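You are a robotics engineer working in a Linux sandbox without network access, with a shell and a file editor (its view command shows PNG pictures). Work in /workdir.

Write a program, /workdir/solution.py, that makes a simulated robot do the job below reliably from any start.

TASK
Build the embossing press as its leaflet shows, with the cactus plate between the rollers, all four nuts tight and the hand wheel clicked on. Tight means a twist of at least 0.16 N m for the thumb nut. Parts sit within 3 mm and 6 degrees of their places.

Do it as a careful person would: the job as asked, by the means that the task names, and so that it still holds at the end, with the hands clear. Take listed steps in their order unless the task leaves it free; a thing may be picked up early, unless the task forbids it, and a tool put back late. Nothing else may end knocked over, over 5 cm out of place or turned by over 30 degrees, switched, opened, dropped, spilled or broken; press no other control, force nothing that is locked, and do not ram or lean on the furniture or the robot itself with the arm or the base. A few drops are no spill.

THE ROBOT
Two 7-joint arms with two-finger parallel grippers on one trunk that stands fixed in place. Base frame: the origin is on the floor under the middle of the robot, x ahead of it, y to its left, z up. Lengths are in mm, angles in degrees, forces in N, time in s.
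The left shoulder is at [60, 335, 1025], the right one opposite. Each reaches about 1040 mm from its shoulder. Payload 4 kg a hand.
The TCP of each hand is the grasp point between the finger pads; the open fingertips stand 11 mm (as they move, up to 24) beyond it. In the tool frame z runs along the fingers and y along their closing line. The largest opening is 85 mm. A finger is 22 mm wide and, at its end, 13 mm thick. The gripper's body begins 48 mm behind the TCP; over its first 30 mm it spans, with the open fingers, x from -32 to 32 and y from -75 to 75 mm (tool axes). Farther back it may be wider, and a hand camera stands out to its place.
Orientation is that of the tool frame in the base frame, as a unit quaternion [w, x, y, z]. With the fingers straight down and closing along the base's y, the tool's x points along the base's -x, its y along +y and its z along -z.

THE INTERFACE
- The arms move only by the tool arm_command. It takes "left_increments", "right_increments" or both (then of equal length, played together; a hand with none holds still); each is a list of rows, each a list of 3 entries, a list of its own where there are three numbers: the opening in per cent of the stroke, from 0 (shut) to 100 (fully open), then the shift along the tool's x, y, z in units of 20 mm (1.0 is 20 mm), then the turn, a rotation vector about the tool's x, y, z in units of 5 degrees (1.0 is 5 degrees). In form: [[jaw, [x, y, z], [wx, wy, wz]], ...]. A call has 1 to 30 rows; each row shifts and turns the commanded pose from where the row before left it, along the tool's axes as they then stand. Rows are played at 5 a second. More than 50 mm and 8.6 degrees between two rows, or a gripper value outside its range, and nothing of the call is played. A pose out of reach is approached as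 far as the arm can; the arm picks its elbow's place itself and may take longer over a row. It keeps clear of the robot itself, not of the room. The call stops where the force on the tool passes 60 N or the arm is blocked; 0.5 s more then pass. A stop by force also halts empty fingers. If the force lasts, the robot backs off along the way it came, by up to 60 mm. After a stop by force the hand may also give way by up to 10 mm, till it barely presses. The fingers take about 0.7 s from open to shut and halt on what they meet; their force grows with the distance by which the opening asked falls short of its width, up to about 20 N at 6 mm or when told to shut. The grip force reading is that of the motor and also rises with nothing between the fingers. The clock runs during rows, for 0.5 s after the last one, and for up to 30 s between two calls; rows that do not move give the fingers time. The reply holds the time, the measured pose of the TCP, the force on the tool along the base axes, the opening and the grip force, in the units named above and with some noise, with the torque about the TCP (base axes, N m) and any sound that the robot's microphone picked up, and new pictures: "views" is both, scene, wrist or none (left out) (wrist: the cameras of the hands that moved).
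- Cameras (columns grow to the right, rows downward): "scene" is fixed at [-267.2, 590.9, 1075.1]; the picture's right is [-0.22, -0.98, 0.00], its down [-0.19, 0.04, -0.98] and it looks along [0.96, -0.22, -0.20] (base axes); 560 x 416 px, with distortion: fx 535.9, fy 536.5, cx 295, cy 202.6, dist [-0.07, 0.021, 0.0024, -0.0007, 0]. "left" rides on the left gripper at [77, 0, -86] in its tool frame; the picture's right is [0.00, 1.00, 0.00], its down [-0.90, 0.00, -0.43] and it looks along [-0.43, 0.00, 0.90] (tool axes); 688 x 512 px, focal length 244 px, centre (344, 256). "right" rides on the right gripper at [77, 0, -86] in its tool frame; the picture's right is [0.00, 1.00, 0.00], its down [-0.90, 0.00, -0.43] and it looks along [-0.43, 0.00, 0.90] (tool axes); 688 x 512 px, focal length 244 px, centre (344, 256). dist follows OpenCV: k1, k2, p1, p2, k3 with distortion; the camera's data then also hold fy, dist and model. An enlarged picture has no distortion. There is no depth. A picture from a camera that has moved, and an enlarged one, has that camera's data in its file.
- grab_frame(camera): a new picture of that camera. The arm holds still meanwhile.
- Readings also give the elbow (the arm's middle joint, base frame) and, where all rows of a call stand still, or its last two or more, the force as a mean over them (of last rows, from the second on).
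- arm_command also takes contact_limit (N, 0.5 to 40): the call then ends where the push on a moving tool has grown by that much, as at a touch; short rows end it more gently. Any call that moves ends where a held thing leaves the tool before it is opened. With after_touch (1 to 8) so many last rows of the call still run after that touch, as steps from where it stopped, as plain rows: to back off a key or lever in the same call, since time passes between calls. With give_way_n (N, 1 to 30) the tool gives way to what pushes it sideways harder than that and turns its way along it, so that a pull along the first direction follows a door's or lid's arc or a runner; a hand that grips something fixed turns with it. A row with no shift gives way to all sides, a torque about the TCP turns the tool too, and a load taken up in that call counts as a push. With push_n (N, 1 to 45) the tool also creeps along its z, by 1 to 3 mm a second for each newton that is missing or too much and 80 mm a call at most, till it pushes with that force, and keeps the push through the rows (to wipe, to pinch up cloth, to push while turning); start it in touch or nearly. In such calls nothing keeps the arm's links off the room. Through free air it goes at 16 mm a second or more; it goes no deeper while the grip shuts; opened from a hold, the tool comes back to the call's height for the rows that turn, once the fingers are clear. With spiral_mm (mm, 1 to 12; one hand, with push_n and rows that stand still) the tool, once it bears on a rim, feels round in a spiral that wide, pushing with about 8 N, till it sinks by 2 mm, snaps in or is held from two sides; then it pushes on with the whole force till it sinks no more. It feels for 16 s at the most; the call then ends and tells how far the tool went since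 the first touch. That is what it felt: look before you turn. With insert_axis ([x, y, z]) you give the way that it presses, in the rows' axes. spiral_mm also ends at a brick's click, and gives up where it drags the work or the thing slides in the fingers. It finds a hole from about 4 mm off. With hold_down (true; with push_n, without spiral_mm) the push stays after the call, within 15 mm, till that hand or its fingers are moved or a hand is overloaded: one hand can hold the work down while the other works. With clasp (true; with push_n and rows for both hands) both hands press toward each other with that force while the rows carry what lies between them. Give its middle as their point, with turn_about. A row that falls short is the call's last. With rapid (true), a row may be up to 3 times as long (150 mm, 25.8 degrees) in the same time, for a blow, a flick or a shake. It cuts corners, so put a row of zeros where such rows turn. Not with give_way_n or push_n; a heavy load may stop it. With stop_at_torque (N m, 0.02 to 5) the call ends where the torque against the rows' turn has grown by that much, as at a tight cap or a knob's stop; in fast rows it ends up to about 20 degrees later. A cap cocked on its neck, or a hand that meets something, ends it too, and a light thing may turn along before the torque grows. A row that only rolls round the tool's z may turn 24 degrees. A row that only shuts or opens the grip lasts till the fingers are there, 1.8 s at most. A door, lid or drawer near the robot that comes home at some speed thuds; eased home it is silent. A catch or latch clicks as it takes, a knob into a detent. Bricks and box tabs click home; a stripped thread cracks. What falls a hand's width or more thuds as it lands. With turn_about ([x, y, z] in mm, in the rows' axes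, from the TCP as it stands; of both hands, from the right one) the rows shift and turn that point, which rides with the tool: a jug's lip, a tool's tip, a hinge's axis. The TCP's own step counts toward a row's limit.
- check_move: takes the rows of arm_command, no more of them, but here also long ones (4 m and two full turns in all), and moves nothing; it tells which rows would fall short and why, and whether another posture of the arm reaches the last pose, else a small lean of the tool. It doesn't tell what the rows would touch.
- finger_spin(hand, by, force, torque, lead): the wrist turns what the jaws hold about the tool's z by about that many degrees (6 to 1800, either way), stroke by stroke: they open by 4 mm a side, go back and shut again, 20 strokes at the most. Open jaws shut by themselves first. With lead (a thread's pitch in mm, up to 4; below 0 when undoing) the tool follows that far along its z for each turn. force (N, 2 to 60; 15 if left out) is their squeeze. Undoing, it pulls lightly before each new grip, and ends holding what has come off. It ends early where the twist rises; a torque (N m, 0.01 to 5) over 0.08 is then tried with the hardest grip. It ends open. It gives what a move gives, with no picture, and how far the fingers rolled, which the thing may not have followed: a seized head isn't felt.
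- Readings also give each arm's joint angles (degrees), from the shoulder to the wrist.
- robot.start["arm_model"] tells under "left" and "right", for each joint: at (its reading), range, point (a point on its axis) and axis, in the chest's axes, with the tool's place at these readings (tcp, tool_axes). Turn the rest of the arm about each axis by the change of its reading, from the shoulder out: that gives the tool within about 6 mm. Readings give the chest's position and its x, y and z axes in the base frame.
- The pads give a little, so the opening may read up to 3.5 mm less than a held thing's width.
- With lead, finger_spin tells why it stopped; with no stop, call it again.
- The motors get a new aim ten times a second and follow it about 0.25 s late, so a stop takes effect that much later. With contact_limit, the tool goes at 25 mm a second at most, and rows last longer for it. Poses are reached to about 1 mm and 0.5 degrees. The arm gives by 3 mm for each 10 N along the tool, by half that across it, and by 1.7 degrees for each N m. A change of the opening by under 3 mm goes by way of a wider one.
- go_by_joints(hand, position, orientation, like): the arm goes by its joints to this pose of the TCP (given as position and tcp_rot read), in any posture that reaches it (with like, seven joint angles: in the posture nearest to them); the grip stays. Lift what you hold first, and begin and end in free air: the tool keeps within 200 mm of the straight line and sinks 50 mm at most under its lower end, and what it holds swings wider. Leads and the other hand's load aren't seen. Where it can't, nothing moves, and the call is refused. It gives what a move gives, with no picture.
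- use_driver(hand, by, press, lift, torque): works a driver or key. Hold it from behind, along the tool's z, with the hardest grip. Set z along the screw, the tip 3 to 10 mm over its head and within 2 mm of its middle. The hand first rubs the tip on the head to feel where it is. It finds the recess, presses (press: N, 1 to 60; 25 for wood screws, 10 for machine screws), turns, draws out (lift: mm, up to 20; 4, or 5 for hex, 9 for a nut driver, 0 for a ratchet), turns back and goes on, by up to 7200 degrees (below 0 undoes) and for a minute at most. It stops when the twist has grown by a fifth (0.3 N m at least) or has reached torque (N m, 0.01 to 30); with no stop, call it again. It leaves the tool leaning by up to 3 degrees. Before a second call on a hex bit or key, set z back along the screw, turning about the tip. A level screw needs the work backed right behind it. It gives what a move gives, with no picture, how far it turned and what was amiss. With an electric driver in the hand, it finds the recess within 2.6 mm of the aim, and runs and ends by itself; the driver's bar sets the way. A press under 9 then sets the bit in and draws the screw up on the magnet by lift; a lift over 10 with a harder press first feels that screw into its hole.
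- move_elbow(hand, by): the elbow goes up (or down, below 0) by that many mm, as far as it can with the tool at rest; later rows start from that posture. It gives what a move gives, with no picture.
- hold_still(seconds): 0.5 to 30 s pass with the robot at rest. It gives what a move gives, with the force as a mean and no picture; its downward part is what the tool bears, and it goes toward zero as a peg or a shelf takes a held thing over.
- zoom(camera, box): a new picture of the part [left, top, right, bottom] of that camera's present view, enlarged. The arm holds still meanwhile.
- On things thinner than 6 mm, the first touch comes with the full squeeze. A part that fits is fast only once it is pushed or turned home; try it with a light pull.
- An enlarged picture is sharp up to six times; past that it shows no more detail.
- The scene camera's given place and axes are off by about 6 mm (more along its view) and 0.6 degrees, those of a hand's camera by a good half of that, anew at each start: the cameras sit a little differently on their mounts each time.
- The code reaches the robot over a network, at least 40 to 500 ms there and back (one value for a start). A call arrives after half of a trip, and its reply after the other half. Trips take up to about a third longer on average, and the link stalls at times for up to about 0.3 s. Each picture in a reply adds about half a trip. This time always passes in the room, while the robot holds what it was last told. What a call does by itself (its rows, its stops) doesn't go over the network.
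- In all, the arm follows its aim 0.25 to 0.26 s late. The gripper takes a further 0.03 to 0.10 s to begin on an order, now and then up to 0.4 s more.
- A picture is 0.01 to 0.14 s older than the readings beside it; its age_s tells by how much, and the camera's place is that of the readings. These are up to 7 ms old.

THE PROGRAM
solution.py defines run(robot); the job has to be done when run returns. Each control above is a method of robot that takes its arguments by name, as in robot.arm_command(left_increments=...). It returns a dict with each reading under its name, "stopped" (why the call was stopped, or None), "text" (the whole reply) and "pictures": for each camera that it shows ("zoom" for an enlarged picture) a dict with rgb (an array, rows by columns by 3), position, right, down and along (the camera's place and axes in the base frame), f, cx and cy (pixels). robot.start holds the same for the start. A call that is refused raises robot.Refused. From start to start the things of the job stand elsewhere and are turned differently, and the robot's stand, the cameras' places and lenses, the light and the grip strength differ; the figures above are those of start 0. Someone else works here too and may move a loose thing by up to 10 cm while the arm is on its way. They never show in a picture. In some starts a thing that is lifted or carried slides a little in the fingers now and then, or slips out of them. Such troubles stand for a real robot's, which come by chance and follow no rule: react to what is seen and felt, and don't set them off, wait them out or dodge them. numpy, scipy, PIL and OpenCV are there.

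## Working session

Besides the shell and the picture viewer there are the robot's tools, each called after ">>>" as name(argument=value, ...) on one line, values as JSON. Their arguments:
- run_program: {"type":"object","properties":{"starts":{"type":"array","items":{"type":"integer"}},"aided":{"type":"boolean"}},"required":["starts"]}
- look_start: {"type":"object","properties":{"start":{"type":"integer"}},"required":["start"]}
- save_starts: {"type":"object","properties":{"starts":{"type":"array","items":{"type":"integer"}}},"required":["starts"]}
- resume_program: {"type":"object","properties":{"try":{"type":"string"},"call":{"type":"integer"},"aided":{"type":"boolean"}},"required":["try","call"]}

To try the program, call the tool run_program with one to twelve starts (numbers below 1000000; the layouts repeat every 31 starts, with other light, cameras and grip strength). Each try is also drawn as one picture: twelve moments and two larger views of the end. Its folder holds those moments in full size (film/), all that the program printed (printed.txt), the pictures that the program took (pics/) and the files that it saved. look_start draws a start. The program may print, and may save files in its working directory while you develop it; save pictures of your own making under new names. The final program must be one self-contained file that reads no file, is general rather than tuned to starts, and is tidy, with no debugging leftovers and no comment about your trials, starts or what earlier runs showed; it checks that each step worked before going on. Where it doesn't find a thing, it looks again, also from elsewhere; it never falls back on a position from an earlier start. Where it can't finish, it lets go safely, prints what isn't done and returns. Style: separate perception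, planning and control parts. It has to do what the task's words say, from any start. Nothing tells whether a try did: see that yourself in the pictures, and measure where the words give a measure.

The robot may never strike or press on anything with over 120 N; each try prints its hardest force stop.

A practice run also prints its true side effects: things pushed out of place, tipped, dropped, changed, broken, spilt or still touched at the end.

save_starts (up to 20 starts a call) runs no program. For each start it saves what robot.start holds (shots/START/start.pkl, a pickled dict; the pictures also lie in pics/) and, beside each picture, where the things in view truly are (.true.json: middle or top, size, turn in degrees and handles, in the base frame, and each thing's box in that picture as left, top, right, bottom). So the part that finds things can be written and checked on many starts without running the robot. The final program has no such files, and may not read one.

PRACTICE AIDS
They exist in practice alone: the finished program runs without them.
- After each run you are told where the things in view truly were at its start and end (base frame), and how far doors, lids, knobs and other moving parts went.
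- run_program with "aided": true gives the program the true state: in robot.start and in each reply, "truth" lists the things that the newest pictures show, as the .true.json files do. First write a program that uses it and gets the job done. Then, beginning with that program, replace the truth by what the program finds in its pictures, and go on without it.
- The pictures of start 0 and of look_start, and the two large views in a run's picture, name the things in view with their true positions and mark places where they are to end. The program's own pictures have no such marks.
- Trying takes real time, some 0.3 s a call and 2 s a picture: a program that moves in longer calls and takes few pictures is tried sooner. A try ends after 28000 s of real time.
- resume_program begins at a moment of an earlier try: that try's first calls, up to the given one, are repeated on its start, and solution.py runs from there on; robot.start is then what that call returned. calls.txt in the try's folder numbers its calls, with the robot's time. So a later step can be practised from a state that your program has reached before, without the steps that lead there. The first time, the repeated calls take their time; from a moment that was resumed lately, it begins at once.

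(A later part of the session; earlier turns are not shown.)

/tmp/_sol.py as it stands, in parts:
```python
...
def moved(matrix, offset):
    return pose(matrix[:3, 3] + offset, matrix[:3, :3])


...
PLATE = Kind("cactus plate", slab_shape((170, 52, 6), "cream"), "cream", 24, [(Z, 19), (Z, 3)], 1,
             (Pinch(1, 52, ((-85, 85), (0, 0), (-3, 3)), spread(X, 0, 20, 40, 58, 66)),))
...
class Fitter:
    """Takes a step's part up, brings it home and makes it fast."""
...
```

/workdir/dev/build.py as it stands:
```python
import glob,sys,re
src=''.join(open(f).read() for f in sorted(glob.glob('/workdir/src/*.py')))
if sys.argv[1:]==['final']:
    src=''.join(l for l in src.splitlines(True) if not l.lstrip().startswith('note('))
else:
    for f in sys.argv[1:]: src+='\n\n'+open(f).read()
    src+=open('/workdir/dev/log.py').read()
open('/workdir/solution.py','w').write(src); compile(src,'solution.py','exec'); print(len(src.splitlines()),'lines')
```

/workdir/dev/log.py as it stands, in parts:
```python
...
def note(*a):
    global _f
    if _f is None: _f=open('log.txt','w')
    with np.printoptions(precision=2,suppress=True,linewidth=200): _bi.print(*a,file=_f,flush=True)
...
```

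```bash
cd /workdir; cat src/40_planning.py
```

```text
# ======================================================================================
# Planning: reach, clearance and paths
# ======================================================================================

UPPER_ARM, FOREARM, HAND = 421.0, 314.4, 309.5
JOINT_RADIUS = 62.0
LIFT = 30.0
WALLS = np.array([[-1, 0, 0, BENCH_RIGHT - 4], [0, -1, 0, BENCH_BACK - 4]])


def links(shoulder, joints):
    """The poses of the elbow, the wrist and the tool at these joint angles."""
    azimuth, lean, swivel, flex, twist, bend, roll = joints
    elbow = shoulder @ turn(Z, azimuth) @ turn(Y, lean) @ turn(Z, swivel) @ shift(z=UPPER_ARM)
    wrist = elbow @ turn(Y, flex) @ shift(z=FOREARM) @ turn(Z, twist)
    return elbow, wrist, wrist @ turn(Y, bend) @ shift(z=HAND) @ turn(Z, 180 + roll)


class Posture:
    """How an arm stands, elbow up, with its tool at a pose or at each of a stack of poses.

    spare tells how far it is from its nearest limit; below 0 the pose is out of reach.
    """

    def __init__(self, shoulder, tool):
        tool = inverse(shoulder) @ tool
        fingers = tool[..., :3, 2]
        wrist = tool[..., :3, 3] - HAND * fingers
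        stretch, azimuth = np.linalg.norm(wrist, axis=-1), heading(wrist)
        along = (UPPER_ARM ** 2 - FOREARM ** 2 + stretch ** 2) / (2 * stretch)
        lean = angle(wrist, Z) - np.degrees(np.arccos(np.minimum(along / UPPER_ARM, 1)))
        radians = np.radians(lean)[..., None]
        elbow = UPPER_ARM * (np.sin(radians) * level(azimuth) + np.cos(radians) * Z)
        forearm, sideways = unit(wrist - elbow), level(azimuth + 90)
        twist = arctan(dot(fingers, sideways), dot(fingers, np.cross(sideways, forearm)))
        bend = angle(forearm, fingers)
        self.roll = -arctan(dot(forearm, tool[..., :3, 1]), dot(forearm, tool[..., :3, 0]))
        self.joints = np.stack([azimuth, lean, 0 * lean, angle(elbow, forearm), twist, bend, self.roll], -1)
        self.spare = np.min([(729 - stretch) / 2.6, (stretch - 290) / 2, 111 - bend, bend - 20, 125 - abs(twist),
                             163 - abs(self.roll), 120 - abs(azimuth)], 0)


class Obstacles:
    """What a hand has to keep clear of: the walls, and things given by points on their surfaces."""

    def __init__(self, clouds):
        points = np.vstack([np.zeros((0, 3)), *clouds])
        self.points = points[points[:, 2].argsort()]
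        self.heights = self.points[:, 2].copy()

    def near(self, point, radius, above=-np.inf):
        return Obstacles([self.points[(np.linalg.norm(self.points - point, axis=1) < radius) & (self.heights > above)]])

    def clearance(self, tool, boxes, limit):
        """The least distance, up to a limit, from boxes given in the tool's axes to a thing or a wall."""
        places, halves = (np.array(column) for column in zip(*boxes))
        centres, axes = places[:, :3, 3], places[:, :3, :3]
        planes = np.vstack([WALLS, (0, 0, 1, 0)]) @ tool
        gaps = (planes[:, 3] + centres @ planes[:, :3].T - (abs(planes[:, :3] @ axes) * halves[:, None]).sum(2)).min(0)
        extents = (abs(axes) * halves[:, None]).sum(2) + limit
        local = apply(inverse(tool), self.points[self.heights.searchsorted(gaps[-1] - limit):])
        for k, (low, high) in enumerate(zip((centres - extents).min(0), (centres + extents).max(0))):
            local = local[(local[:, k] > low) & (local[:, k] < high)]
        box, point = np.nonzero((abs(local - centres[:, None]) < extents[:, None]).all(2))
        beyond = abs(np.einsum("ij,ijk->ik", local[point] - centres[box], axes[box])) - halves[box]
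        distances = np.linalg.norm(np.maximum(beyond, 0), axis=1) + np.minimum(beyond.max(1), 0)
        return float(min(gaps[:-1].min(), distances.min(initial=limit)))


def height_over_bench(tool, boxes):
    """How far the lowest of the boxes is above the bench, for a tool pose or a stack of them."""
    up = tool[..., 2, :3]
    return tool[..., 2, 3] + np.min([up @ place[:3, 3] - abs(up @ place[:3, :3]) @ half for place, half in boxes], 0)


def bones(shoulder, joints):
    """Points along an arm, from its shoulder to its tool."""
    points = [link[:3, 3] for link in (shoulder, *links(shoulder, joints))]
    return np.vstack([np.linspace(a, b, 6) for a, b in itertools.pairwise(points)])


def arm_room(arm, joints):
    """How clear an arm's elbow and wrist are of the walls, and its links of the trunk and the resting arm."""
    points = bones(arm.shoulder, joints)
    walls = (points[[5, 11]] @ WALLS[:, :3].T + WALLS[:, 3]).min() - JOINT_RADIUS
    return min(walls, np.linalg.norm(points[:, None] - arm.beside, axis=2).min() - 2 * JOINT_RADIUS)


def held_box(kind, hold):
    """A box round a thing in the hand; hold is the thing's pose in the tool's axes."""
    low, high = kind.shape.corners.min(0), kind.shape.corners.max(0)
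    return hold @ pose((low + high) / 2), (high - low) / 2


def lift_for(thing, obstacles):
    """The straight move that lifts a thing clear: upward, and aslant where something overhangs it."""
    def room(way):
        box = [held_box(thing.kind, np.eye(4))]
        return min(above.clearance(moved(thing.place, share * way), box, 4.0) for share in np.linspace(0.25, 1, 7))

    above = obstacles.near(thing.position, thing.kind.radius + 60, thing.position[2] + 3)
    ways = [LIFT * Z] + [LIFT * Z + aside * level(a) for aside in (7, 14, 24) for a in range(0, 360, 45)]
    return max(ways, key=lambda way: room(way) - 0.06 * length(way[:2]))


def hazard(points):
    """How much may come of a load's falling from points: more from high up, onto the press or near the bench's edge."""
    x, y, z = np.moveaxis(points, -1, 0)
    near_edge, over_press = ramp(y, BENCH_FRONT + 120, BENCH_FRONT + 20), ramp(abs(x), 120, 80) * ramp(abs(y), 70, 35)
    return (1 + (np.maximum(z - 35, 0) / 25) ** 1.5) * (1 + 1.5 * near_edge + 2 * over_press)


@dataclass
class Stop:
    """A pose of the tool on a route, with the arm's joint angles there."""
    tool: np.ndarray
    joints: np.ndarray


class Routes:
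    """Finds a clear way for an arm to a goal, as low as may be, as a list of stops for moves by the joints.

    Near an end that has less room than the margin, so much room is enough. A load is kept low over the bench.
    """

    MARGIN = 12.0
    OPEN_AIR = np.array([0, -70, 200])

    def __init__(self, arm, goal, obstacles):
        self.arm, self.shoulder, self.boxes, self.obstacles = arm, arm.shoulder, arm.boxes, obstacles
        self.ends = Stop(arm.aim, arm.joints), Stop(goal, Posture(arm.shoulder, goal).joints)
        self.brink = min(BENCH_FRONT + 40, arm.aim[1, 3] - 20, goal[1, 3] - 20) if arm.load else -np.inf
        self.needs = [self.room(end) - 1.5 for end in self.ends]

    def first(self):
        """The stops after the start on the first clear way; none if there is no way."""
        goal, hand = self.ends[1].tool, hand_boxes(round(self.arm.gap))
        if min(height_over_bench(goal, hand), self.obstacles.clearance(goal, hand, 1)) < -2:
            return []
        way = self.arm.load and self.safest() or self.plainest() or self.shortened(self.explored())
        return way[1:]

    def stop(self, tool):
        posture = Posture(self.shoulder, tool)
        return Stop(tool, posture.joints) if posture.spare > -2 else None

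    def room(self, stop):
        return min(self.obstacles.clearance(stop.tool, self.boxes, self.MARGIN + 3),
                   height_over_bench(stop.tool, self.boxes), arm_room(self.arm, stop.joints))

    def passable(self, a, b, tight=np.inf):
        """Whether the joints can swing evenly from one stop to the other. The ends are tight within a distance."""
        errors = [stop.tool[:3, 3] - links(self.shoulder, stop.joints)[2][:3, 3] for stop in (a, b)]
        count = int(max(abs(b.joints - a.joints).max() / 6, difference(a.tool, b.tool)[0] / 14)) + 2
        for share in sorted(np.arange(1, count + 1) / count, key=lambda share: round(share * count) % 4):
            joints = a.joints + share * (b.joints - a.joints)
            tool = moved(links(self.shoulder, joints)[2], errors[0] + share * (errors[1] - errors[0]))
            needs = [need for end, need in zip(self.ends, self.needs) if length((tool - end.tool)[:3, 3]) < tight]
            sinks = tool[2, 3] < min(a.tool[2, 3], b.tool[2, 3]) - 45
            if sinks or tool[1, 3] < self.brink or self.room(Stop(tool, joints)) < min([self.MARGIN, *needs]):
                return False
        return True

    def lifted(self, tool, height):
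        """The pose raised to a height, and drawn in as far as the arm's reach needs."""
        tool = moved(tool, max(0.0, height - tool[2, 3]) * Z)
        inward = unit((self.shoulder - tool)[:3, 3] * [1, 1, 0])
        return moved(tool, 2.8 * max(0.0, 2 - Posture(self.shoulder, tool).spare) * inward)

    def plain(self):
        """Yields the poses between the ends of the plain ways: straight, lifted, and along the bench's front."""
        start, goal = (end.tool for end in self.ends)
        yield []
        for height in min(start[2, 3], goal[2, 3]) + np.array([25, 50, 85, 130, 190, 260]):
            first, last = self.lifted(start, height), self.lifted(goal, height)
            yield from ([first], [last], [first, last])
            out, back = (pose((np.clip(tool[0, 3], -260, 120), -40, height), tool[:3, :3]) for tool in (start, goal))
            for middle in ([out], [back], [out, back]):
                yield from (middle, [first, *middle, last])

    def plainest(self):
        for tight, tools in itertools.product((80, np.inf), self.plain()):
            stops = [self.stop(tool) for tool in tools if min(difference(tool, end.tool)[0] for end in self.ends) > 5]
            way = [self.ends[0], *stops, self.ends[1]]
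            if all(stops) and all(self.passable(*leg, tight) for leg in itertools.pairwise(way)):
                return way
        return []

    def underside(self, tool):
        """The point below the load's middle that is level with its lowest point."""
        return np.r_[(tool @ self.arm.load.hold)[:2, 3], height_over_bench(tool, self.boxes[-1:])]

    def lattice(self):
        """The ends, and clear stops for a load over them and round the press."""
        start, goal = (end.tool for end in self.ends)
        first, last = self.underside(start), self.underside(goal)
        heights = {45, 70, 92, 110}
        points = itertools.product((-175, -110, last[0], 110, 175), (-85, last[1], 90), heights)
        tools = [moved(goal, point - last) for point in points] + [moved(start, (h - first[2]) * Z) for h in heights]
        return [*self.ends, *(stop for stop in map(self.stop, tools) if stop and self.room(stop) > self.MARGIN)]

    def safest(self):
        """The way through the lattice with the least hazard to the load. Legs are checked as they are wanted."""
        stops = self.lattice()
        points = np.array([self.underside(stop.tool) for stop in stops])
        legs = np.linspace(points[:, None], points[None], 15)
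        costs = 60 + hazard(legs).mean(0) * np.linalg.norm(legs[-1] - legs[0], axis=2)
        passable = functools.cache(lambda a, b: self.passable(stops[a], stops[b], 80))
        for _ in range(300):
            totals, following = dijkstra(costs.T, indices=1, return_predecessors=True)
            if np.isinf(totals[0]):
                break
            way = [0]
            while way[-1] != 1:
                way.append(following[way[-1]])
            blocked = next((leg for leg in itertools.pairwise(way) if not passable(*leg)), None)
            if blocked is None:
                return [stops[k] for k in way]
            costs[blocked] = np.inf
        return []

    def explored(self):
        """A way made of short steps that grow at random from both ends toward open air till two meet, if they do."""
        random = np.random.default_rng(0)
        trees = [[[end]] for end in self.ends]
        for side in (0, 1) * 200:
            own, other = trees[side], trees[1 - side][-1]
            way = own[-1 - int(len(own) * random.random() ** 4)]
            tool = way[-1].tool
            step = 25 * unit(self.OPEN_AIR - tool[:3, 3]) + random.normal(0, 20, 3)
            stop = self.stop(pose(tool[:3, 3] + step, rotation(random.normal(0, 6, 3)) @ tool[:3, :3]))
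            if stop and self.passable(way[-1], stop):
                own.append([*way, stop])
                if self.passable(stop, other[-1]):
                    return other + own[-1][::-1] if side else own[-1] + other[::-1]
        return []

    def shortened(self, way):
        if len(way) < 3:
            return way
        farthest = next((k for k in range(len(way) - 1, 1, -1) if self.passable(way[0], way[k], 250)), 1)
        return way[:1] + self.shortened(way[farthest:])


@functools.cache
def glances():
    """Directions from a camera to its target, each with tool axes that show the target above the fingers."""
    sights = [-Z] + [rotation(slant * level(a)) @ -Z for slant in (12, 24, 36, 48) for a in range(0, 360, 30)]
    turns = [CAMERA[:3, :3] @ rotation(bearing * Y) @ rotation(elevation * X)
             for elevation, bearing in ((28, 0), (20, 0), (12, 0), (15, 30), (15, -30))]
    found = [(sight, pointing(sight, level(azimuth + 7)) @ rotation(90 * Z) @ camera.T)
             for sight in sights for azimuth in range(0, 360, 20) for camera in turns]
    return tuple(np.array(column) for column in zip(*found))


def viewpoints(arm, points, distance, obstacles, hidden, earlier=(), wish=None):
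    """Yields tool poses from which the hand's camera sees the points, the most fitting first.

    hidden tells what share of the points things hide from an eye. The camera keeps away from the
    lines of sight of the earlier eyes. wish adds a cost for tool poses and their postures.
    """
    target = points.mean(0)
    sights, axes = glances()
    tools = pose(target - distance * sights - axes @ CAMERA[:3, 3], axes)
    cameras, posture = tools @ CAMERA, Posture(arm.shoulder, tools)
    right, down, depth = np.moveaxis((points - cameras[:, None, :3, 3]) @ cameras[:, :3, :3], 2, 0)
    lost = ((down > 0.09 * depth) | (down < -depth) | (abs(right) > 1.35 * depth)).mean(1)
    cost = (200 * lost + 0.6 * angle(sights, -Z) + 0.3 * angle(axes[:, :, 2], -Z)
            + 2 * np.maximum(0, 12 - posture.spare) + abs(posture.joints - arm.joints).max(1) / 5
            + (wish(tools, posture) if wish else 0))
    for eye in earlier:
        cost += 3 * np.maximum(0, 32 - angle(sights, unit(target - eye)))
    distinct, which = np.unique(sights, axis=0, return_inverse=True)
    cost += 150 * np.array([hidden(points, target - distance * sight) for sight in distinct])[which.ravel()]
    boxes = hand_boxes(FULL_GAP)
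    usable = np.nonzero((posture.spare > 3) & (height_over_bench(tools, boxes) > 35))[0]
    for k in usable[cost[usable].argsort()][:600]:
        if arm_room(arm, posture.joints[k]) > 20 and obstacles.clearance(tools[k], boxes, 20) >= 20:
            yield tools[k]


def parking_poses(arm):
    """Poses that keep an idle arm out of the other's way, the most fitting first."""
    rated = []
    for azimuth in range(-70, 41, 10):
        direction = level(azimuth * arm.outward)
        tool = arm.shoulder @ pose(310 * direction + 60 * Z, pointing(-Z, direction))
        rated.append((-Obstacles([]).clearance(tool, hand_boxes(FULL_GAP), 110) - 0.2 * azimuth, azimuth, tool))
    return [tool for _, _, tool in sorted(rated)]


def rest_of_robot(other):
    """Points on the trunk and on the other arm at its rest."""
    trunk = apply(other.base, np.linspace((0, 0, 900), (0, 0, 1400), 8))
    return np.vstack([trunk, bones(other.shoulder, Posture(other.shoulder, parking_poses(other)[0]).joints)])
```

```bash
cd /workdir; f=runs/031_start202/log.txt; awk 'NR>=440 && NR<=472' $f | grep -E "^(route|TRANSFER|STAGING|DEVDROP|in hand|inspected|#.*go_by)" | cut -c1-330| sed -E 's/ r[0-9.]+ c[0-9]+//; s/ T\[[^]]*\]//; s/ F\[[^]]*\]//'; echo; f=runs/031_start191/log.txt; awk 'NR>=590 && NR<=622' $f | grep -E "^(route|TRANSFER|STAGING|DEVDROP|in hand|inspected|#.*go_by)" | cut -c1-330| sed -E 's/ r[0-9.]+ c[0-9]+//; s/ T\[[^]]*\]//; s/ F\[[^]]*\]//'; python3 dev/s.py 031_start191 'right feed' 200 | grep -vE "^[0-9]+ (hover|inspected|in hand|SEAT)" | cut -c1-170 | head -30; cat dev/drops.py
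```

```text
route [78.2 51.7 94.2 7.0 -5.6 180.0]
#170 go_by_joints {'hand': 'left'} t=347.3 [574.3, 395.2, 835.7] gap 85.1 j7 51.7 j6 44.5 
route [108.7 -31.7 79.9 5.7 8.0 -176.4]
#172 go_by_joints {'hand': 'left'} t=349.8 [536.3, 314.1, 819.2] gap 85.1 j7 26.9 j6 51.1 
inspected [144.8 63.5 14.1 160.5 89.8 -109.6] 0.9075306677195464
TRANSFER left [-21.4 0.0 16.4 180.0 52.5 180.0] [144.9 47.0 35.4 90.0 -37.6 -179.8] [-21.4 -40.0 74.4 180.0 52.5 180.0] [ 0.  0. 30.] 35 35 55.15079548537108
route [145.1 21.4 93.7 90.0 -37.6 -179.8] [145.1 21.4 68.7 90.0 -37.6 -179.8]
#174 go_by_joints {'hand': 'left'} t=357.7 [560.0, 362.7, 824.0] gap 85.1 j7 -47.4 j6 42.6 
#175 go_by_joints {'hand': 'left'} t=362.5 [601.7, 326.6, 833.0] gap 85.1 j7 -126.7 j6 35.1 
#176 go_by_joints {'hand': 'left'} t=363.6 [599.8, 326.9, 809.5] gap 85.1 j7 -132.5 j6 32.9 
in hand [-2.3 -0.4 -0.7 0.2 -0.1 0.0] 0.7702748943411937 36
#184 go_by_joints {'hand': 'left'} t=384.3 [468.1, 391.0, 951.6] gap 18.6 j7 -119.2 j6 38.4 
#185 go_by_joints {'hand': 'left'} t=386.8 [395.6, 391.8, 909.6] gap 18.6 j7 -87.6 j6 47.7 
DEVDROP bearing block [-19.9 -95.0 156.7 -19.7 24.0 -5.5]

inspected [-34.3 -88.4 3.0 -173.8 -0.0 -0.1] 0.9366310978458796
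STAGING feed table left [0.0 -24.6 -14.8 90.0 30.0 0.0] [-31.7 -112.8 17.8 96.2 -30.1 -180.0] [172.7 -75.3 17.8 60.0 -30.0 180.0] 85.4 138.40718018760333
route [167.3 -47.4 345.0 94.9 -0.0 180.0]
#196 go_by_joints {'hand': 'right'} t=463.8 [297.0, -536.1, 1085.8] gap 85.2 j7 1.1 j6 80.7 
route [-96.3 -54.3 158.5 0.2 -18.5 -159.3]
#197 go_by_joints {'hand': 'left'} t=467.0 [633.3, 227.2, 1030.3] gap 85.2 j7 42.6 j6 68.7 
#198 go_by_joints {'hand': 'left'} t=469.9 [477.2, -344.2, 896.8] gap 85.2 j7 86.6 j6 55.6 
route [-148.6 -35.1 124.5 67.8 -24.1 175.9]
#200 go_by_joints {'hand': 'left'} t=474.1 [529.0, -319.0, 864.8] gap 85.2 j7 22.4 j6 56.8 
route [67.1 -86.0 176.2 98.0 -18.5 155.4]
#202 go_by_joints {'hand': 'left'} t=477.1 [340.8, -435.2, 916.2] gap 85.2 j7 -17.4 j6 53.7 
route [-17.6 -69.8 185.2 157.9 17.8 152.2]
#204 go_by_joints {'hand': 'left'} t=480.9 [413.4, -387.4, 925.3] gap 85.2 j7 -72.9 j6 55.7 
route [-29.4 -133.7 54.2 96.2 -30.1 -180.0]
#206 go_by_joints {'hand': 'left'} t=490.0 [374.9, -334.4, 792.9] gap 85.2 j7 -56.2 j6 29.4 
in hand [-0.8 0.9 -0.8 -0.2 -0.3 -0.2] 0.9467594645883285 99
#214 go_by_joints {'hand': 'left'} t=503.0 [399.5, -336.3, 872.8] gap 80.1 j7 -46.6 j6 38.9 
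DEVDROP feed table [21.3 -63.7 116.8 176.4 -0.5 -179.5]
191 STEP right feed table 191
195 STAGING feed table left [0 -24.6 -14.8 90 30 0] [-31.7 -112.8 17.8 96.2 -30.1 -180] [172.7 -75.3 17.8 60 -30 180] 85.4 138.41
205 calibration left [-0.02 -0.02] [0 0 0 0.1 0 0] [-2.6 2 -5.9 0.1 0.1 -0.2] 0.74 1182
215 DEVDROP feed table [21.3 -63.7 116.8 176.4 -0.5 -179.5]
216 arm_command heard: thud
216 PRINT right feed table: dev drop: left the hand
216 STEP right feed table 216
256 STAGING feed table right [0 -1.6 -12 -90 -7.5 0] [255 192.2 15.1 0.6 7.5 -179.9] [215.8 -28.6 15 60 7.5 180] 85.4 43.30
273 STEP right feed table 273
277 TRANSFER right [-2.6 0 -19.5 180 -7.5 0] [212.7 -27.6 22.6 149.6 7.5 179.9] [60.6 0 65.5 0 7.5 180] [ 0.  0. 30.] 70 70 22.62
284 arm_command stopped in row 5 (right hand): the held thing left the tool
284 PRINT right feed table: the feed table didn't come up
284 STEP right feed table 284
298 TRANSFER right [-26.6 0 -19.5 180 -7.5 0] [191.7 -15.2 22.6 149.5 7.5 179.8] [84.6 0 65.5 0 7.5 180] [ 0.  0. 30.] 70 70 42.97
308 DEVDROP feed table [179.8 -39.6 42.9 -80.7 4.2 -178.4]
309 PRINT right feed table: dev drop: left the hand
309 STEP right feed table 309
322 TRANSFER right [-2.6 0 -19.5 180 -7.5 0] [182.3 -33.4 22.7 111.7 7.6 179.7] [60.6 0 65.5 0 7.5 180] [ 0.  0. 30.] 70 70 15.81
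335 inserted 1.13 [-1.7 0.2 -0.9 -0.1 0.4 0.1] [0.28 0.42 1.3 ]
336 to go 1.15
import sys,re,glob
for d in sorted(glob.glob(f'/workdir/runs/{sys.argv[1]}_*')):
    L=open(d+'/log.txt').read().split('\n'); start=0
    for i,l in enumerate(L):
        if l.startswith('STEP'): step=l
        if l.startswith(('TRANSFER','STAGING')): start=i
        if l.startswith('PRINT') and re.search("left the hand|come up|stopped on its|didn't close|met something|sit in|go in|come down",l):
            print('==',d[-12:],step,'|',l[6:])
            for k in L[start:i]:
                if k.startswith('#'):
                    m=re.match(r'(#\d+ \w+) .*?t=(\S+).*?(\[\d.*?\]) F(\[.*?\]).* gap (\S+) j7 \S+ j6 \S+ ?(.*)',k)
                    if m and k in L[i-7:i]: print('  ',m[1],m[2],m[3],m[4],m[5],m[6][:60])
                elif k.startswith(('TRANSFER','STAGING','in hand')): print('  ',re.sub(r'-?\d+\.\d{3,}',lambda m:f'{float(m[0]):.2f}',k).replace('-0.0 ','0 ').replace('.0 ',' ').replace('.0]',']')[:170])
```

```bash
cd /workdir; python3 dev/build.py; cat src/00_geometry.py | head -40; cat src/10_models.py
```

```text
2961 lines
"""Builds the embossing press of the leaflet with a two-armed robot.

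The file has five parts: geometry, the models of the things, perception, planning and control.
Lengths are in mm and angles in degrees. A pose is a 4 x 4 matrix. Once the press's frame has been
found, all is given in its axes: x to the right as seen from its front, y to its back and z up from
the bench top.
"""
import collections
import functools
import itertools
from dataclasses import dataclass, replace

import cv2
import numpy as np
from scipy.sparse.csgraph import dijkstra
from scipy.spatial import ConvexHull
from scipy.spatial.transform import Rotation

# ======================================================================================
# Geometry
# ======================================================================================

X, Y, Z = np.eye(3)
SIGNS = (1, -1)


def unit(vectors):
    return vectors / (np.linalg.norm(vectors, axis=-1, keepdims=True) + 1e-12)


def length(vector):
    return float(np.linalg.norm(vector))


def pose(origin=(0, 0, 0), axes=np.eye(3)):
    """A pose, or a stack of poses from stacked axes."""
    matrix = np.zeros(np.shape(axes)[:-2] + (4, 4))
    matrix[..., :3, :3], matrix[..., :3, 3], matrix[..., 3, 3] = axes, origin, 1
    return matrix



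# ======================================================================================
# Models of the things
# ======================================================================================

# The frame is bolted to the bench, so the bench's edges are given in the press's axes. Walls stand
# at its right end and behind it.
BENCH_HEIGHT = 740.0
BENCH_FRONT, BENCH_BACK, BENCH_RIGHT = -135.0, 360.0, 396.0
PRESS_FLOORS = (10, 30, 48, 66, 84)
STUDS = [(x, y) for y in (40, -40) for x in (-29, 29)]


def frame_shape():
    shape = Shape(6.0).box((-100, 100), (-50.3, 50.3), (0, 10), "teal")
    for s in SIGNS:
        shape.box((100 * s, 120 * s), (-12, 12), (0, 4.5), "teal", edges=False)
        shape.box((36 * s, 80 * s), (-14, 14), (10, 43), "teal")
        for x in (44, 72):
            shape.cylinder((x * s, 0, 0), Z, 2.5, (43, 48.6), "steel", (False, False))
        for t in SIGNS:
            shape.box((10.4 * s, 42 * s), (34 * t, 46 * t), (10, 75), "teal")
            shape.cylinder((29 * s, 40 * t, 0), Z, 3, (75, 96), "steel", (False, False))
    return shape


def block_shape():
    shape = Shape(2.5).box((-10, 10), (-6.4, 6.4), (-16, 5.5), "gold", edges=False)
    for s in SIGNS:
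        shape.box((-14, 14), (6.4 * s, 9.5 * s), (-15, 5.5), "gold", edges=False)
        cheek = [(5.3, 5.5), (5.3, 13), (7.2, 16)]
        shape.piece([(x * s, y, z) for x, z in cheek + [(10, 16), (10, 5.5)] for y in (-9.5, 9.5)], "gold")
        for x, half, z in ((7.2, 9.5, 16), (5.3, 9.5, 13), (10, 6.4, 16), (10, 6.4, -14.7)):
            shape.line((x * s, -half, z), (x * s, half, z))
        shape.line((-5.3, 9.5 * s, 5.5), (5.3, 9.5 * s, 5.5))
        for t in SIGNS:
            shape.box((10 * s, 14 * s), (6.4 * t, 9.5 * t), (5.5, 16), "gold", edges=False)
            shape.line(*[(x * s, 9.5 * t, z) for x, z in cheek + [(14, 16), (14, -13)]])
            shape.line((14 * s, 9.5 * t, 16), (14 * s, 6.4 * t, 16), (14 * s, 6.4 * t, -13))
            shape.line((14 * s, 6.4 * t, 16), (10 * s, 6.4 * t, 16))
            shape.line((14 * s, 7.2 * t, -14.5), (14 * s, 8.7 * t, -14.5))
    return shape


def roller_shape(colour, front_end):
    shape = Shape().cylinder((0, 0, 0), Y, 13, (-28.5, 28.5), colour, (False, False))
    shape.ring(-30 * Y, Y, 11.5).ring(30 * Y, Y, 11.5)
    shape.cylinder((0, 0, 0), Y, 5, (30, 53), "steel", (False, True))
    shape.cylinder((0, 0, 0), Y, 5, (max(front_end, -56), -30), "steel", (True, False))
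    if front_end < -56:
        shape.cylinder((0, 0, 0), Y, 4, (front_end + 1.5, -56), "steel", (False, False))
        shape.ring(front_end * Y, Y, 2.6)
    return shape


def slab_shape(size, colour, holes=(), radius=0.0):
    shape = Shape().box(*[(-s / 2, s / 2) for s in size], colour)
    for x, s in itertools.product(holes, SIGNS):
        shape.ring(np.array([x, 0, s * size[2] / 2]), Z, radius)
    return shape


def nut_shape():
    shape = Shape(2.0).cylinder((0, 0, 0), Z, 12.2, (-2.2, 6.2), "black")
    shape.cylinder((0, 0, 0), Z, 11.2, (6.2, 7), "black", (False, True))
    shape.cylinder((0, 0, 0), Z, 8.1, (-7, -2.2), "black", (True, False))
    return shape.ring(7 * Z, Z, 3.4).ring(-7 * Z, Z, 3.4)


def wheel_shape():
    shape = Shape().cylinder((0, 0, 0), Y, 27.5, (-5.3, 5.3), "red", (False, False))
    shape.cylinder((0, 0, 0), Y, 25.8, (-7.1, 7.1), "red").barrels.pop()
    shape.cylinder((0, 0, 0), Y, 10, (7.1, 14.75), "red", (False, True))
    return shape.ring(14.75 * Y, Y, 4.5)


def board_shape():
    """The neighbouring kit's board, with room for the cacti and blossoms that stand on it."""
    shape = Shape(8.0).box((-60, 60), (-85, 85), (-10, 10), "wood")
    for spans in (((-56, 56), (-76, -9), (10, 29)), ((-46, 46), (12, 91), (10, 72)), ((-46, 8), (18, 83), (72, 90)),
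                  ((35, 45), (15, 87), (72, 97)), ((35, 45), (34, 70), (97, 114))):
        shape.box(*spans, None, edges=False)
    return shape


def leaflet_shape():
    shape = Shape(10.0).line((-210, 46, 80), (-210, 0, 0), (210, 0, 0), (210, 46, 80))
    return shape.piece([(x, y, z) for x in (-210, 210) for y, z in ((-2, 0), (151, 265), (200, 0))], "white")


@dataclass(frozen=True)
class Pinch:
    """A pair of faces that the pads can bear on: their normal, the width between them and their extent.

    The grip may be moved along the faces to each of the offsets. The bite is how far the fingertips
    reach past the point that they aim at.
    """
    axis: int
    width: float
    spans: tuple
    offsets: tuple = ((0, 0, 0),)
    least_bite: float = -8.0


@dataclass(eq=False)
class Kind:
    """A kind of thing, modelled as it sits in the press.

    girth: the least width of a patch of its colour that is worth a closer look.
    rests: the ways it can lie, the usual one first, as its upward axis and its middle's height.
    flips: the axes about which a half turn leaves it the same; round_axis: any turn does.
    near_flip: an axis about which a half turn leaves it only nearly the same.
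    leans: upward axes with which it falls onto its usual side when it is let go.
    """
    name: str
    shape: Shape
    colour: str
    girth: float
    rests: list
    count: int = 1
    pinches: tuple = ()
    flips: tuple = ()
    round_axis: np.ndarray = None
    near_flip: np.ndarray = None
    leans: tuple = ()
    headings: tuple = (-180, 180)

    def radius(self):
        shown = [corners for corners, colour in zip(self.shape.pieces, self.shape.colours) if colour]
        return float(np.linalg.norm(np.vstack(shown), axis=1).max())

    def symmetries(self):
        flips = [np.eye(4)] + [turn(axis, 180) for axis in self.flips]
        if self.round_axis is None:
            return np.array(flips)
        return np.array([flip @ turn(self.round_axis, a) for flip in flips for a in range(0, 360, 15)])

    def lowest(self, place):
        """How far the thing's lowest point is above the bench."""
        return float(apply(place, self.shape.corners)[:, 2].min())

    def settled(self, place):
        """Where the thing comes to rest if it is let go just over the bench."""
        ups = np.vstack([(place @ self.symmetries)[:, :3, :3] @ up for up, _ in self.rests])
        place = pose(place[:3, 3], rotation(swing(ups[ups[:, 2].argmax()], Z)) @ place[:3, :3])
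        return moved(place, -self.lowest(place) * Z)

    def nearest(self, place, other):
        """The pose that puts the thing at the same place and is turned least from another pose."""
        same = min(place @ self.symmetries, key=lambda turned: difference(turned, other)[1])
        if self.round_axis is None:
            return same
        tilt = swing(other[:3, :3] @ self.round_axis, same[:3, :3] @ self.round_axis)
        return pose(same[:3, 3], rotation(tilt) @ other[:3, :3])

    def squared(self, place):
        """The same place, with a round thing's x axis turned level."""
        if self.round_axis is None or abs(place[2, :3] @ self.round_axis) > 0.999:
            return place
        level_x = unit(np.cross(place[:3, :3] @ self.round_axis, Z)) @ place[:3, :3]
        return place @ turn(self.round_axis, arctan(level_x @ np.cross(self.round_axis, X), level_x @ X))


FRAME = frame_shape()
UNKNOWN_LEFT = Shape(15.0).box((-600, -340), (-100, 110), (0, 135), None, edges=False)
UNKNOWN_BACK_LEFT = Shape(15.0).box((-900, -400), (130, BENCH_BACK), (0, 265), None, edges=False)
UNKNOWN_BACK = Shape(15.0).box((-400, BENCH_RIGHT), (130, BENCH_BACK), (0, 265), None, edges=False)


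def spread(axis, *distances):
    return tuple(tuple(d * axis) for d in sorted({sign * d for d in distances for sign in SIGNS}))


ROLLER_PINCH = Pinch(0, 26, ((0, 0), (-28, 28), (-4, 4)), spread(Y, 0, 8, 16), 4)
BLOCK = Kind("bearing block", block_shape(), "gold", 10, [(Z, 16), (Y, 9.5), (X, 14), (-Z, 16)], 4,
             (Pinch(1, 19, ((-14, 14), (0, 0), (-15, 16))), Pinch(0, 28, ((0, 0), (-9.5, 9.5), (-15, 16)))), (Z,),
             near_flip=X)
STEEL_ROLLER = Kind("steel roller", roller_shape("steel", -72), "steel", 15, [(Z, 21), (Z, 13)], 1,
                    (ROLLER_PINCH,), round_axis=Y, near_flip=Z)
BLACK_ROLLER = Kind("black roller", roller_shape("black", -53), "black", 17, [(Z, 21), (Z, 13)], 1,
                    (ROLLER_PINCH,), (Z,), Y)
FEED_TABLE = Kind("feed table", slab_shape((80, 54, 6), "slate", (-14, 14), 3.5), "slate", 17, [(Z, 3)], 2,
                  (Pinch(1, 54, ((-40, 40), (0, 0), (-3, 3)), spread(X, 0, 7, 14, 24)),
                   Pinch(0, 80, ((0, 0), (-27, 27), (-3, 3)), spread(Y, 0, 8, 16))), (X, Y, Z))
PLATE = Kind("cactus plate", slab_shape((170, 52, 6), "cream"), "cream", 24, [(Z, 19), (Z, 3)], 1,
             (Pinch(1, 52, ((-85, 85), (0, 0), (-3, 3)), spread(X, 0, 20, 40, 58, 66)),))
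CAP_BAR = Kind("cap bar", slab_shape((84, 16, 10), "gold", (-29, 29), 3.6), "gold", 7, [(Z, 5), (Y, 8)], 2,
               (Pinch(1, 16, ((-42, 42), (0, 0), (-5, 5)), spread(X, 0, 10, 20, 28)),
                Pinch(2, 10, ((-42, 42), (-8, 8), (0, 0)), spread(X, 0, 20))), (X, Y, Z),
               leans=(rotation(40 * X) @ Z,))
NUT = Kind("thumb nut", nut_shape(), "black", 9, [(Z, 7), (X, 12.2), (-Z, 7)], 4,
           (Pinch(0, 24, ((0, 0), (-4, 4), (-2, 6)), spread(Y, 0, 4, 8)),), round_axis=Z, near_flip=X)
WHEEL = Kind("hand wheel", wheel_shape(), "red", 9, [(Z, 31), (Z, 27.5), (Y, 7.1), (-Y, 14.75)], 1,
             (Pinch(0, 55, ((0, 0), (-6, 6), (-7, 7)), spread(Y, 0, 5, 9), 4),), round_axis=Y, near_flip=Z)
PARTS = [PLATE, WHEEL, BLACK_ROLLER, FEED_TABLE, CAP_BAR, BLOCK, NUT, STEEL_ROLLER]
LEAFLET = Kind("leaflet", leaflet_shape(), "white", 0, [(Z, 0)], 2)
BOARD = Kind("garden board", board_shape(), "wood", 45, [(Z, 10)], headings=(-9, 10))


@dataclass(eq=False)
class Step:
    """A step of the leaflet. The part comes in straight, first meets the press at the entry and is last
    looked at from the standoff; both are distances from its seat."""
    name: str
    kind: Kind
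    seat: np.ndarray
    entry: float
    standoff: float
    way_in: tuple = (0, 0, -1)

    @property
    def way(self):
        return np.array(self.way_in, float)


SIDES = (("back", 40), ("front", -40))
ENDS = (("right", 58), ("left", -58))
STEPS = [*[Step(f"lower {side} block", BLOCK, shift(0, y, 26), 65, 74) for side, y in SIDES],
         Step("steel roller", STEEL_ROLLER, shift(0, 0, 36.5), 10.5, 52),
         *[Step(f"upper {side} block", BLOCK, shift(0, y, 58), 33, 42) for side, y in SIDES],
         *[Step(f"{end} feed table", FEED_TABLE, shift(x, 0, 46), 5.6, 15) for end, x in ENDS],
         Step("cactus plate", PLATE, shift(0, 0, 52.5), 2, 32),
         Step("black roller", BLACK_ROLLER, shift(0, 0, 68.5), 10.5, 20),
         *[Step(f"{side} cap bar", CAP_BAR, shift(0, y, 80), 21, 28) for side, y in SIDES],
         *[Step(f"thumb nut {k + 1}", NUT, shift(x, y, 92), 11, 19) for k, (x, y) in enumerate(STUDS)],
         Step("hand wheel", WHEEL, shift(0, -70.75, 36.5), 16, 24, (0, 1, 0))]


# The hand, in the tool's axes.

CAMERA = pose((77, 0, -86), np.array([[0, 1, 0], [-0.9022, 0, -0.4313], [-0.4313, 0, 0.9022]]).T)
FULL_GAP = 85.4


def fingertip(gap):
    """How far beyond the grasp point the fingertips stand at this opening."""
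    return np.sqrt(57.15 ** 2 - (gap / 2 - 4.9) ** 2) - 32.0


@functools.cache
def hand_boxes(gap):
    """The fingers, the gripper and the arm's last links as boxes: pairs of a pose and half sizes."""
    def box(xs, ys, zs):
        spans = np.array([xs, ys, zs], float)
        return pose(spans.mean(1)), abs(spans[:, 1] - spans[:, 0]) / 2

    def link(start, end, half_x, half_thickness):
        start, end = np.array([0, *start], float), np.array([0, *end], float)
        along = unit(end - start)
        return (pose((start + end) / 2, np.array([X, np.cross(along, X), along]).T),
                np.array([half_x, half_thickness, length(end - start) / 2]))

    tip, half = fingertip(gap), gap / 2
    boxes = []
    for s in SIGNS:
        boxes += [box((-11, 11), (half * s, (half + 8) * s), (tip - 38, tip)),
                  box((-11, 11), ((half + 6) * s, (half + 13.5) * s), (tip - 45, tip - 4)),
                  box((-14, 14), ((half + 4) * s, (half + 32) * s), (tip - 60, tip - 40)),
                  link(((half + 8) * s, tip - 43), (12.7 * s, -83), 19.5, 6),
                  box((-14, 14), (min(half + 20, 58) * s, 76 * s), (-97, -34))]
    return boxes + [box((-32, 32), (-40, 40), (-90, -47)),
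                    box((-41, 41), (-41, 41), (-128, -76)),
                    box((-56, -38), (-16, 16), (-114, -75)),
                    box((38, 102), (-18, 18), (-128, -75)),
                    box((-48, 90), (-48, 48), (-250, -128))]


@functools.cache
def hand_shape(gap):
    """What the hand's own camera sees of the gripper."""
    shape = Shape().box((-21, 21), (-30, 30), (-88, -45), "hand", edges=False)
    for place, half in hand_boxes(gap)[:10]:
        shape.piece(apply(place, list(itertools.product(*zip(-half, half)))), "hand")
    return shape
```

```bash
cd /workdir; cat > dev/plate.py <<'E'
import zlib as _zl
class _S: plate=None
_install=Fitter.install
def _dev_install(self,step,thing,transfer):
    if step.kind is PLATE and _S.plate is not None:
        transfer=replace(transfer,leave=replace(transfer.leave,tool=moved(transfer.leave.tool,_S.plate))); note('DEVPLATE',_S.plate)
        _install(self,step,thing,transfer); _S.plate=None; return True
    return _install(self,step,thing,transfer)
Fitter.install=_dev_install
_run0=run
def run(robot):
    r=np.random.default_rng(_zl.crc32(robot.start['pictures']['scene']['rgb'].tobytes()))
    if r.random()<0.6: _S.plate=np.array([r.uniform(-9,9),r.uniform(-4,4),0])
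    _run0(robot)
E
python3 dev/build.py dev/plate.py; cat dev/log.py | head -80
```

```text
2977 lines


import pickle as _pk, time as _tm, traceback as _tb, builtins as _bi, sys as _sys
class _Log:
    def __init__(s,robot):
        s._r=robot; s.start=robot.start; s.Refused=robot.Refused; s._n=0
        _pk.dump(('start',{},robot.start),open('call000.pkl','wb'))
    def __getattr__(s,name):
        def f(**kw):
            if _tm.process_time()>2500: raise TimeoutError('dev cpu limit')
            t=_tm.time(); d=getattr(s._r,name)(**kw); s._n+=1
            k={a:(b if 'increments' not in a else len(b)) for a,b in kw.items()}
            side=kw.get('hand') or next((a.split('_')[0] for a in kw if 'increments' in a),None)
            extra=[l for l in d['text'].split('\n') if not l.startswith(('left_','right_','t:','chest','joints allow')) and 'joints allow' not in l]
            rd=f"{d[side+'_position']} F{d[side+'_force']} T{d[side+'_torque']} gap {d[side+'_finger_gap']} j7 {d[side+'_joint angles'][6]} j6 {d[side+'_joint angles'][5]}" if side and side+'_position' in d else ''
            if name=='zoom': extra=[]; k={}
            if name=='go_by_joints': k={'hand':side}
            note(f'#{s._n} {name} {k} t={d.get("t")} r{_tm.time()-t:.1f} c{_tm.process_time():.0f} {rd} {" | ".join(extra)}')
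            q=dict(d)
            if name=='zoom': q['pictures']={}
            if q.get('pictures'): q['pictures']={c:dict(p,rgb=cv2.imencode('.jpg',p['rgb'],[1,98,cv2.IMWRITE_JPEG_SAMPLING_FACTOR,0x111111])[1]) for c,p in q['pictures'].items()}
            _pk.dump((name,kw,q),open(f'call{s._n:03d}.pkl','wb'))
            return d
        return f
_f=None
def note(*a):
    global _f
    if _f is None: _f=open('log.txt','w')
    with np.printoptions(precision=2,suppress=True,linewidth=200): _bi.print(*a,file=_f,flush=True)
def show(T): return "["+" ".join(f"{x:.1f}" for x in np.r_[T[:3,3],Rotation.from_matrix(T[:3,:3]).as_euler('ZYX',degrees=True)])+"]"
_zoom=Arm.zoom; _scenes=[]; _init=Scene.__init__
def _i(s): _init(s); _scenes.append(s)
Scene.__init__=_i
_vi=View.__init__
def _v(s,picture,*a): _vi(s,picture,*a); s._p=picture
View.__init__=_v
def _z(s,points):
    v=_zoom(s,points); p=dict(v._p,tint=v.tint,rgb=cv2.imencode('.jpg',v._p['rgb'],[1,98,cv2.IMWRITE_JPEG_SAMPLING_FACTOR,0x111111])[1])
    _pk.dump((p,v.pose,v.mount,v.gap,[(t.kind.name,t.place) for t in _scenes[-1].everything()]),open(f'view{s.robot._n:03d}.pkl','wb')); return v
Arm.zoom=_z
_run=run
def run(robot):
    t=_tm.time()
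    import signal
    def _late(*a): raise TimeoutError('dev limit')
    try: signal.signal(signal.SIGALRM,_late); signal.alarm(5400)
    except Exception as e: note('no alarm',e)
    try: _run(_Log(robot))
    except Exception:
        note(_tb.format_exc()); _bi.print(_tb.format_exc()[-150:])
    note('real',_tm.time()-t,'cpu',_tm.process_time())
def print(*a):
    note('PRINT',*a)
    if str(a[0]).startswith(('The press','Fitted')): _bi.print(*a)

def _state(b):
    sc=b.scene; T=lambda ts:[(t.kind.name,t.place,t.score,t.pixel,t.failures) for t in ts]
    return dict(things=T(sc.things),seated=[s.name for s in sc.seated],bare=sc.bare,wood=sc.wood,start=b.lookout.robot.start,
        arms=[{k:v for k,v in vars(a).items() if k not in('robot','load')} for a in b.arms],loads=[a.load and (a.load.kind.name,a.load.hold,a.load.width,a.load.opening) for a in b.arms])
def dump(b):
    n=b.lookout.robot._n; st=_state(b); st['start']={k:v for k,v in st['start'].items() if k!='truth'}
    st['start']['pictures']={c:dict(p,rgb=np.zeros(p['rgb'].shape[:2]+(0,),np.uint8)) for c,p in st['start']['pictures'].items()}
    _pk.dump(st,open(f'state{n:03d}.pkl','wb')); return n
def restore(robot,st):
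    robot.start=st['start']; b=Builder(robot); K={k.name:k for k in PARTS+[LEAFLET,BOARD]}
    b.arms.sort(key=lambda a:a.side!=st['arms'][0]['side'])
    for a,d in zip(b.arms,st['arms']): vars(a).update(d)
    sc=b.scene; sc.things=[Thing(K[n],*x) for n,*x in st['things']]; sc.bare,sc.wood=st['bare'],st['wood']
    sc.seated={s:Thing(s.kind,s.seat) for k,s in enumerate(STEPS) if s.name in st['seated'] or k<len(st['seated']) and not isinstance(st['seated'][0],str)} if 'loads' in st else {s:Thing(s.kind,s.seat) for s in STEPS[:len(st['seated'])]}
    for a,l in zip(b.arms,st.get('loads',())): a.load=l and Load(K[l[0]],*l[1:])
    return b
_restore=restore
def restore(robot,st):
    b=_restore(robot,st)
    for arm,other in itertools.permutations(b.arms): arm.beside=rest_of_robot(other); arm.sounds=''; arm.misses=getattr(arm,'misses',[])
    return b
```

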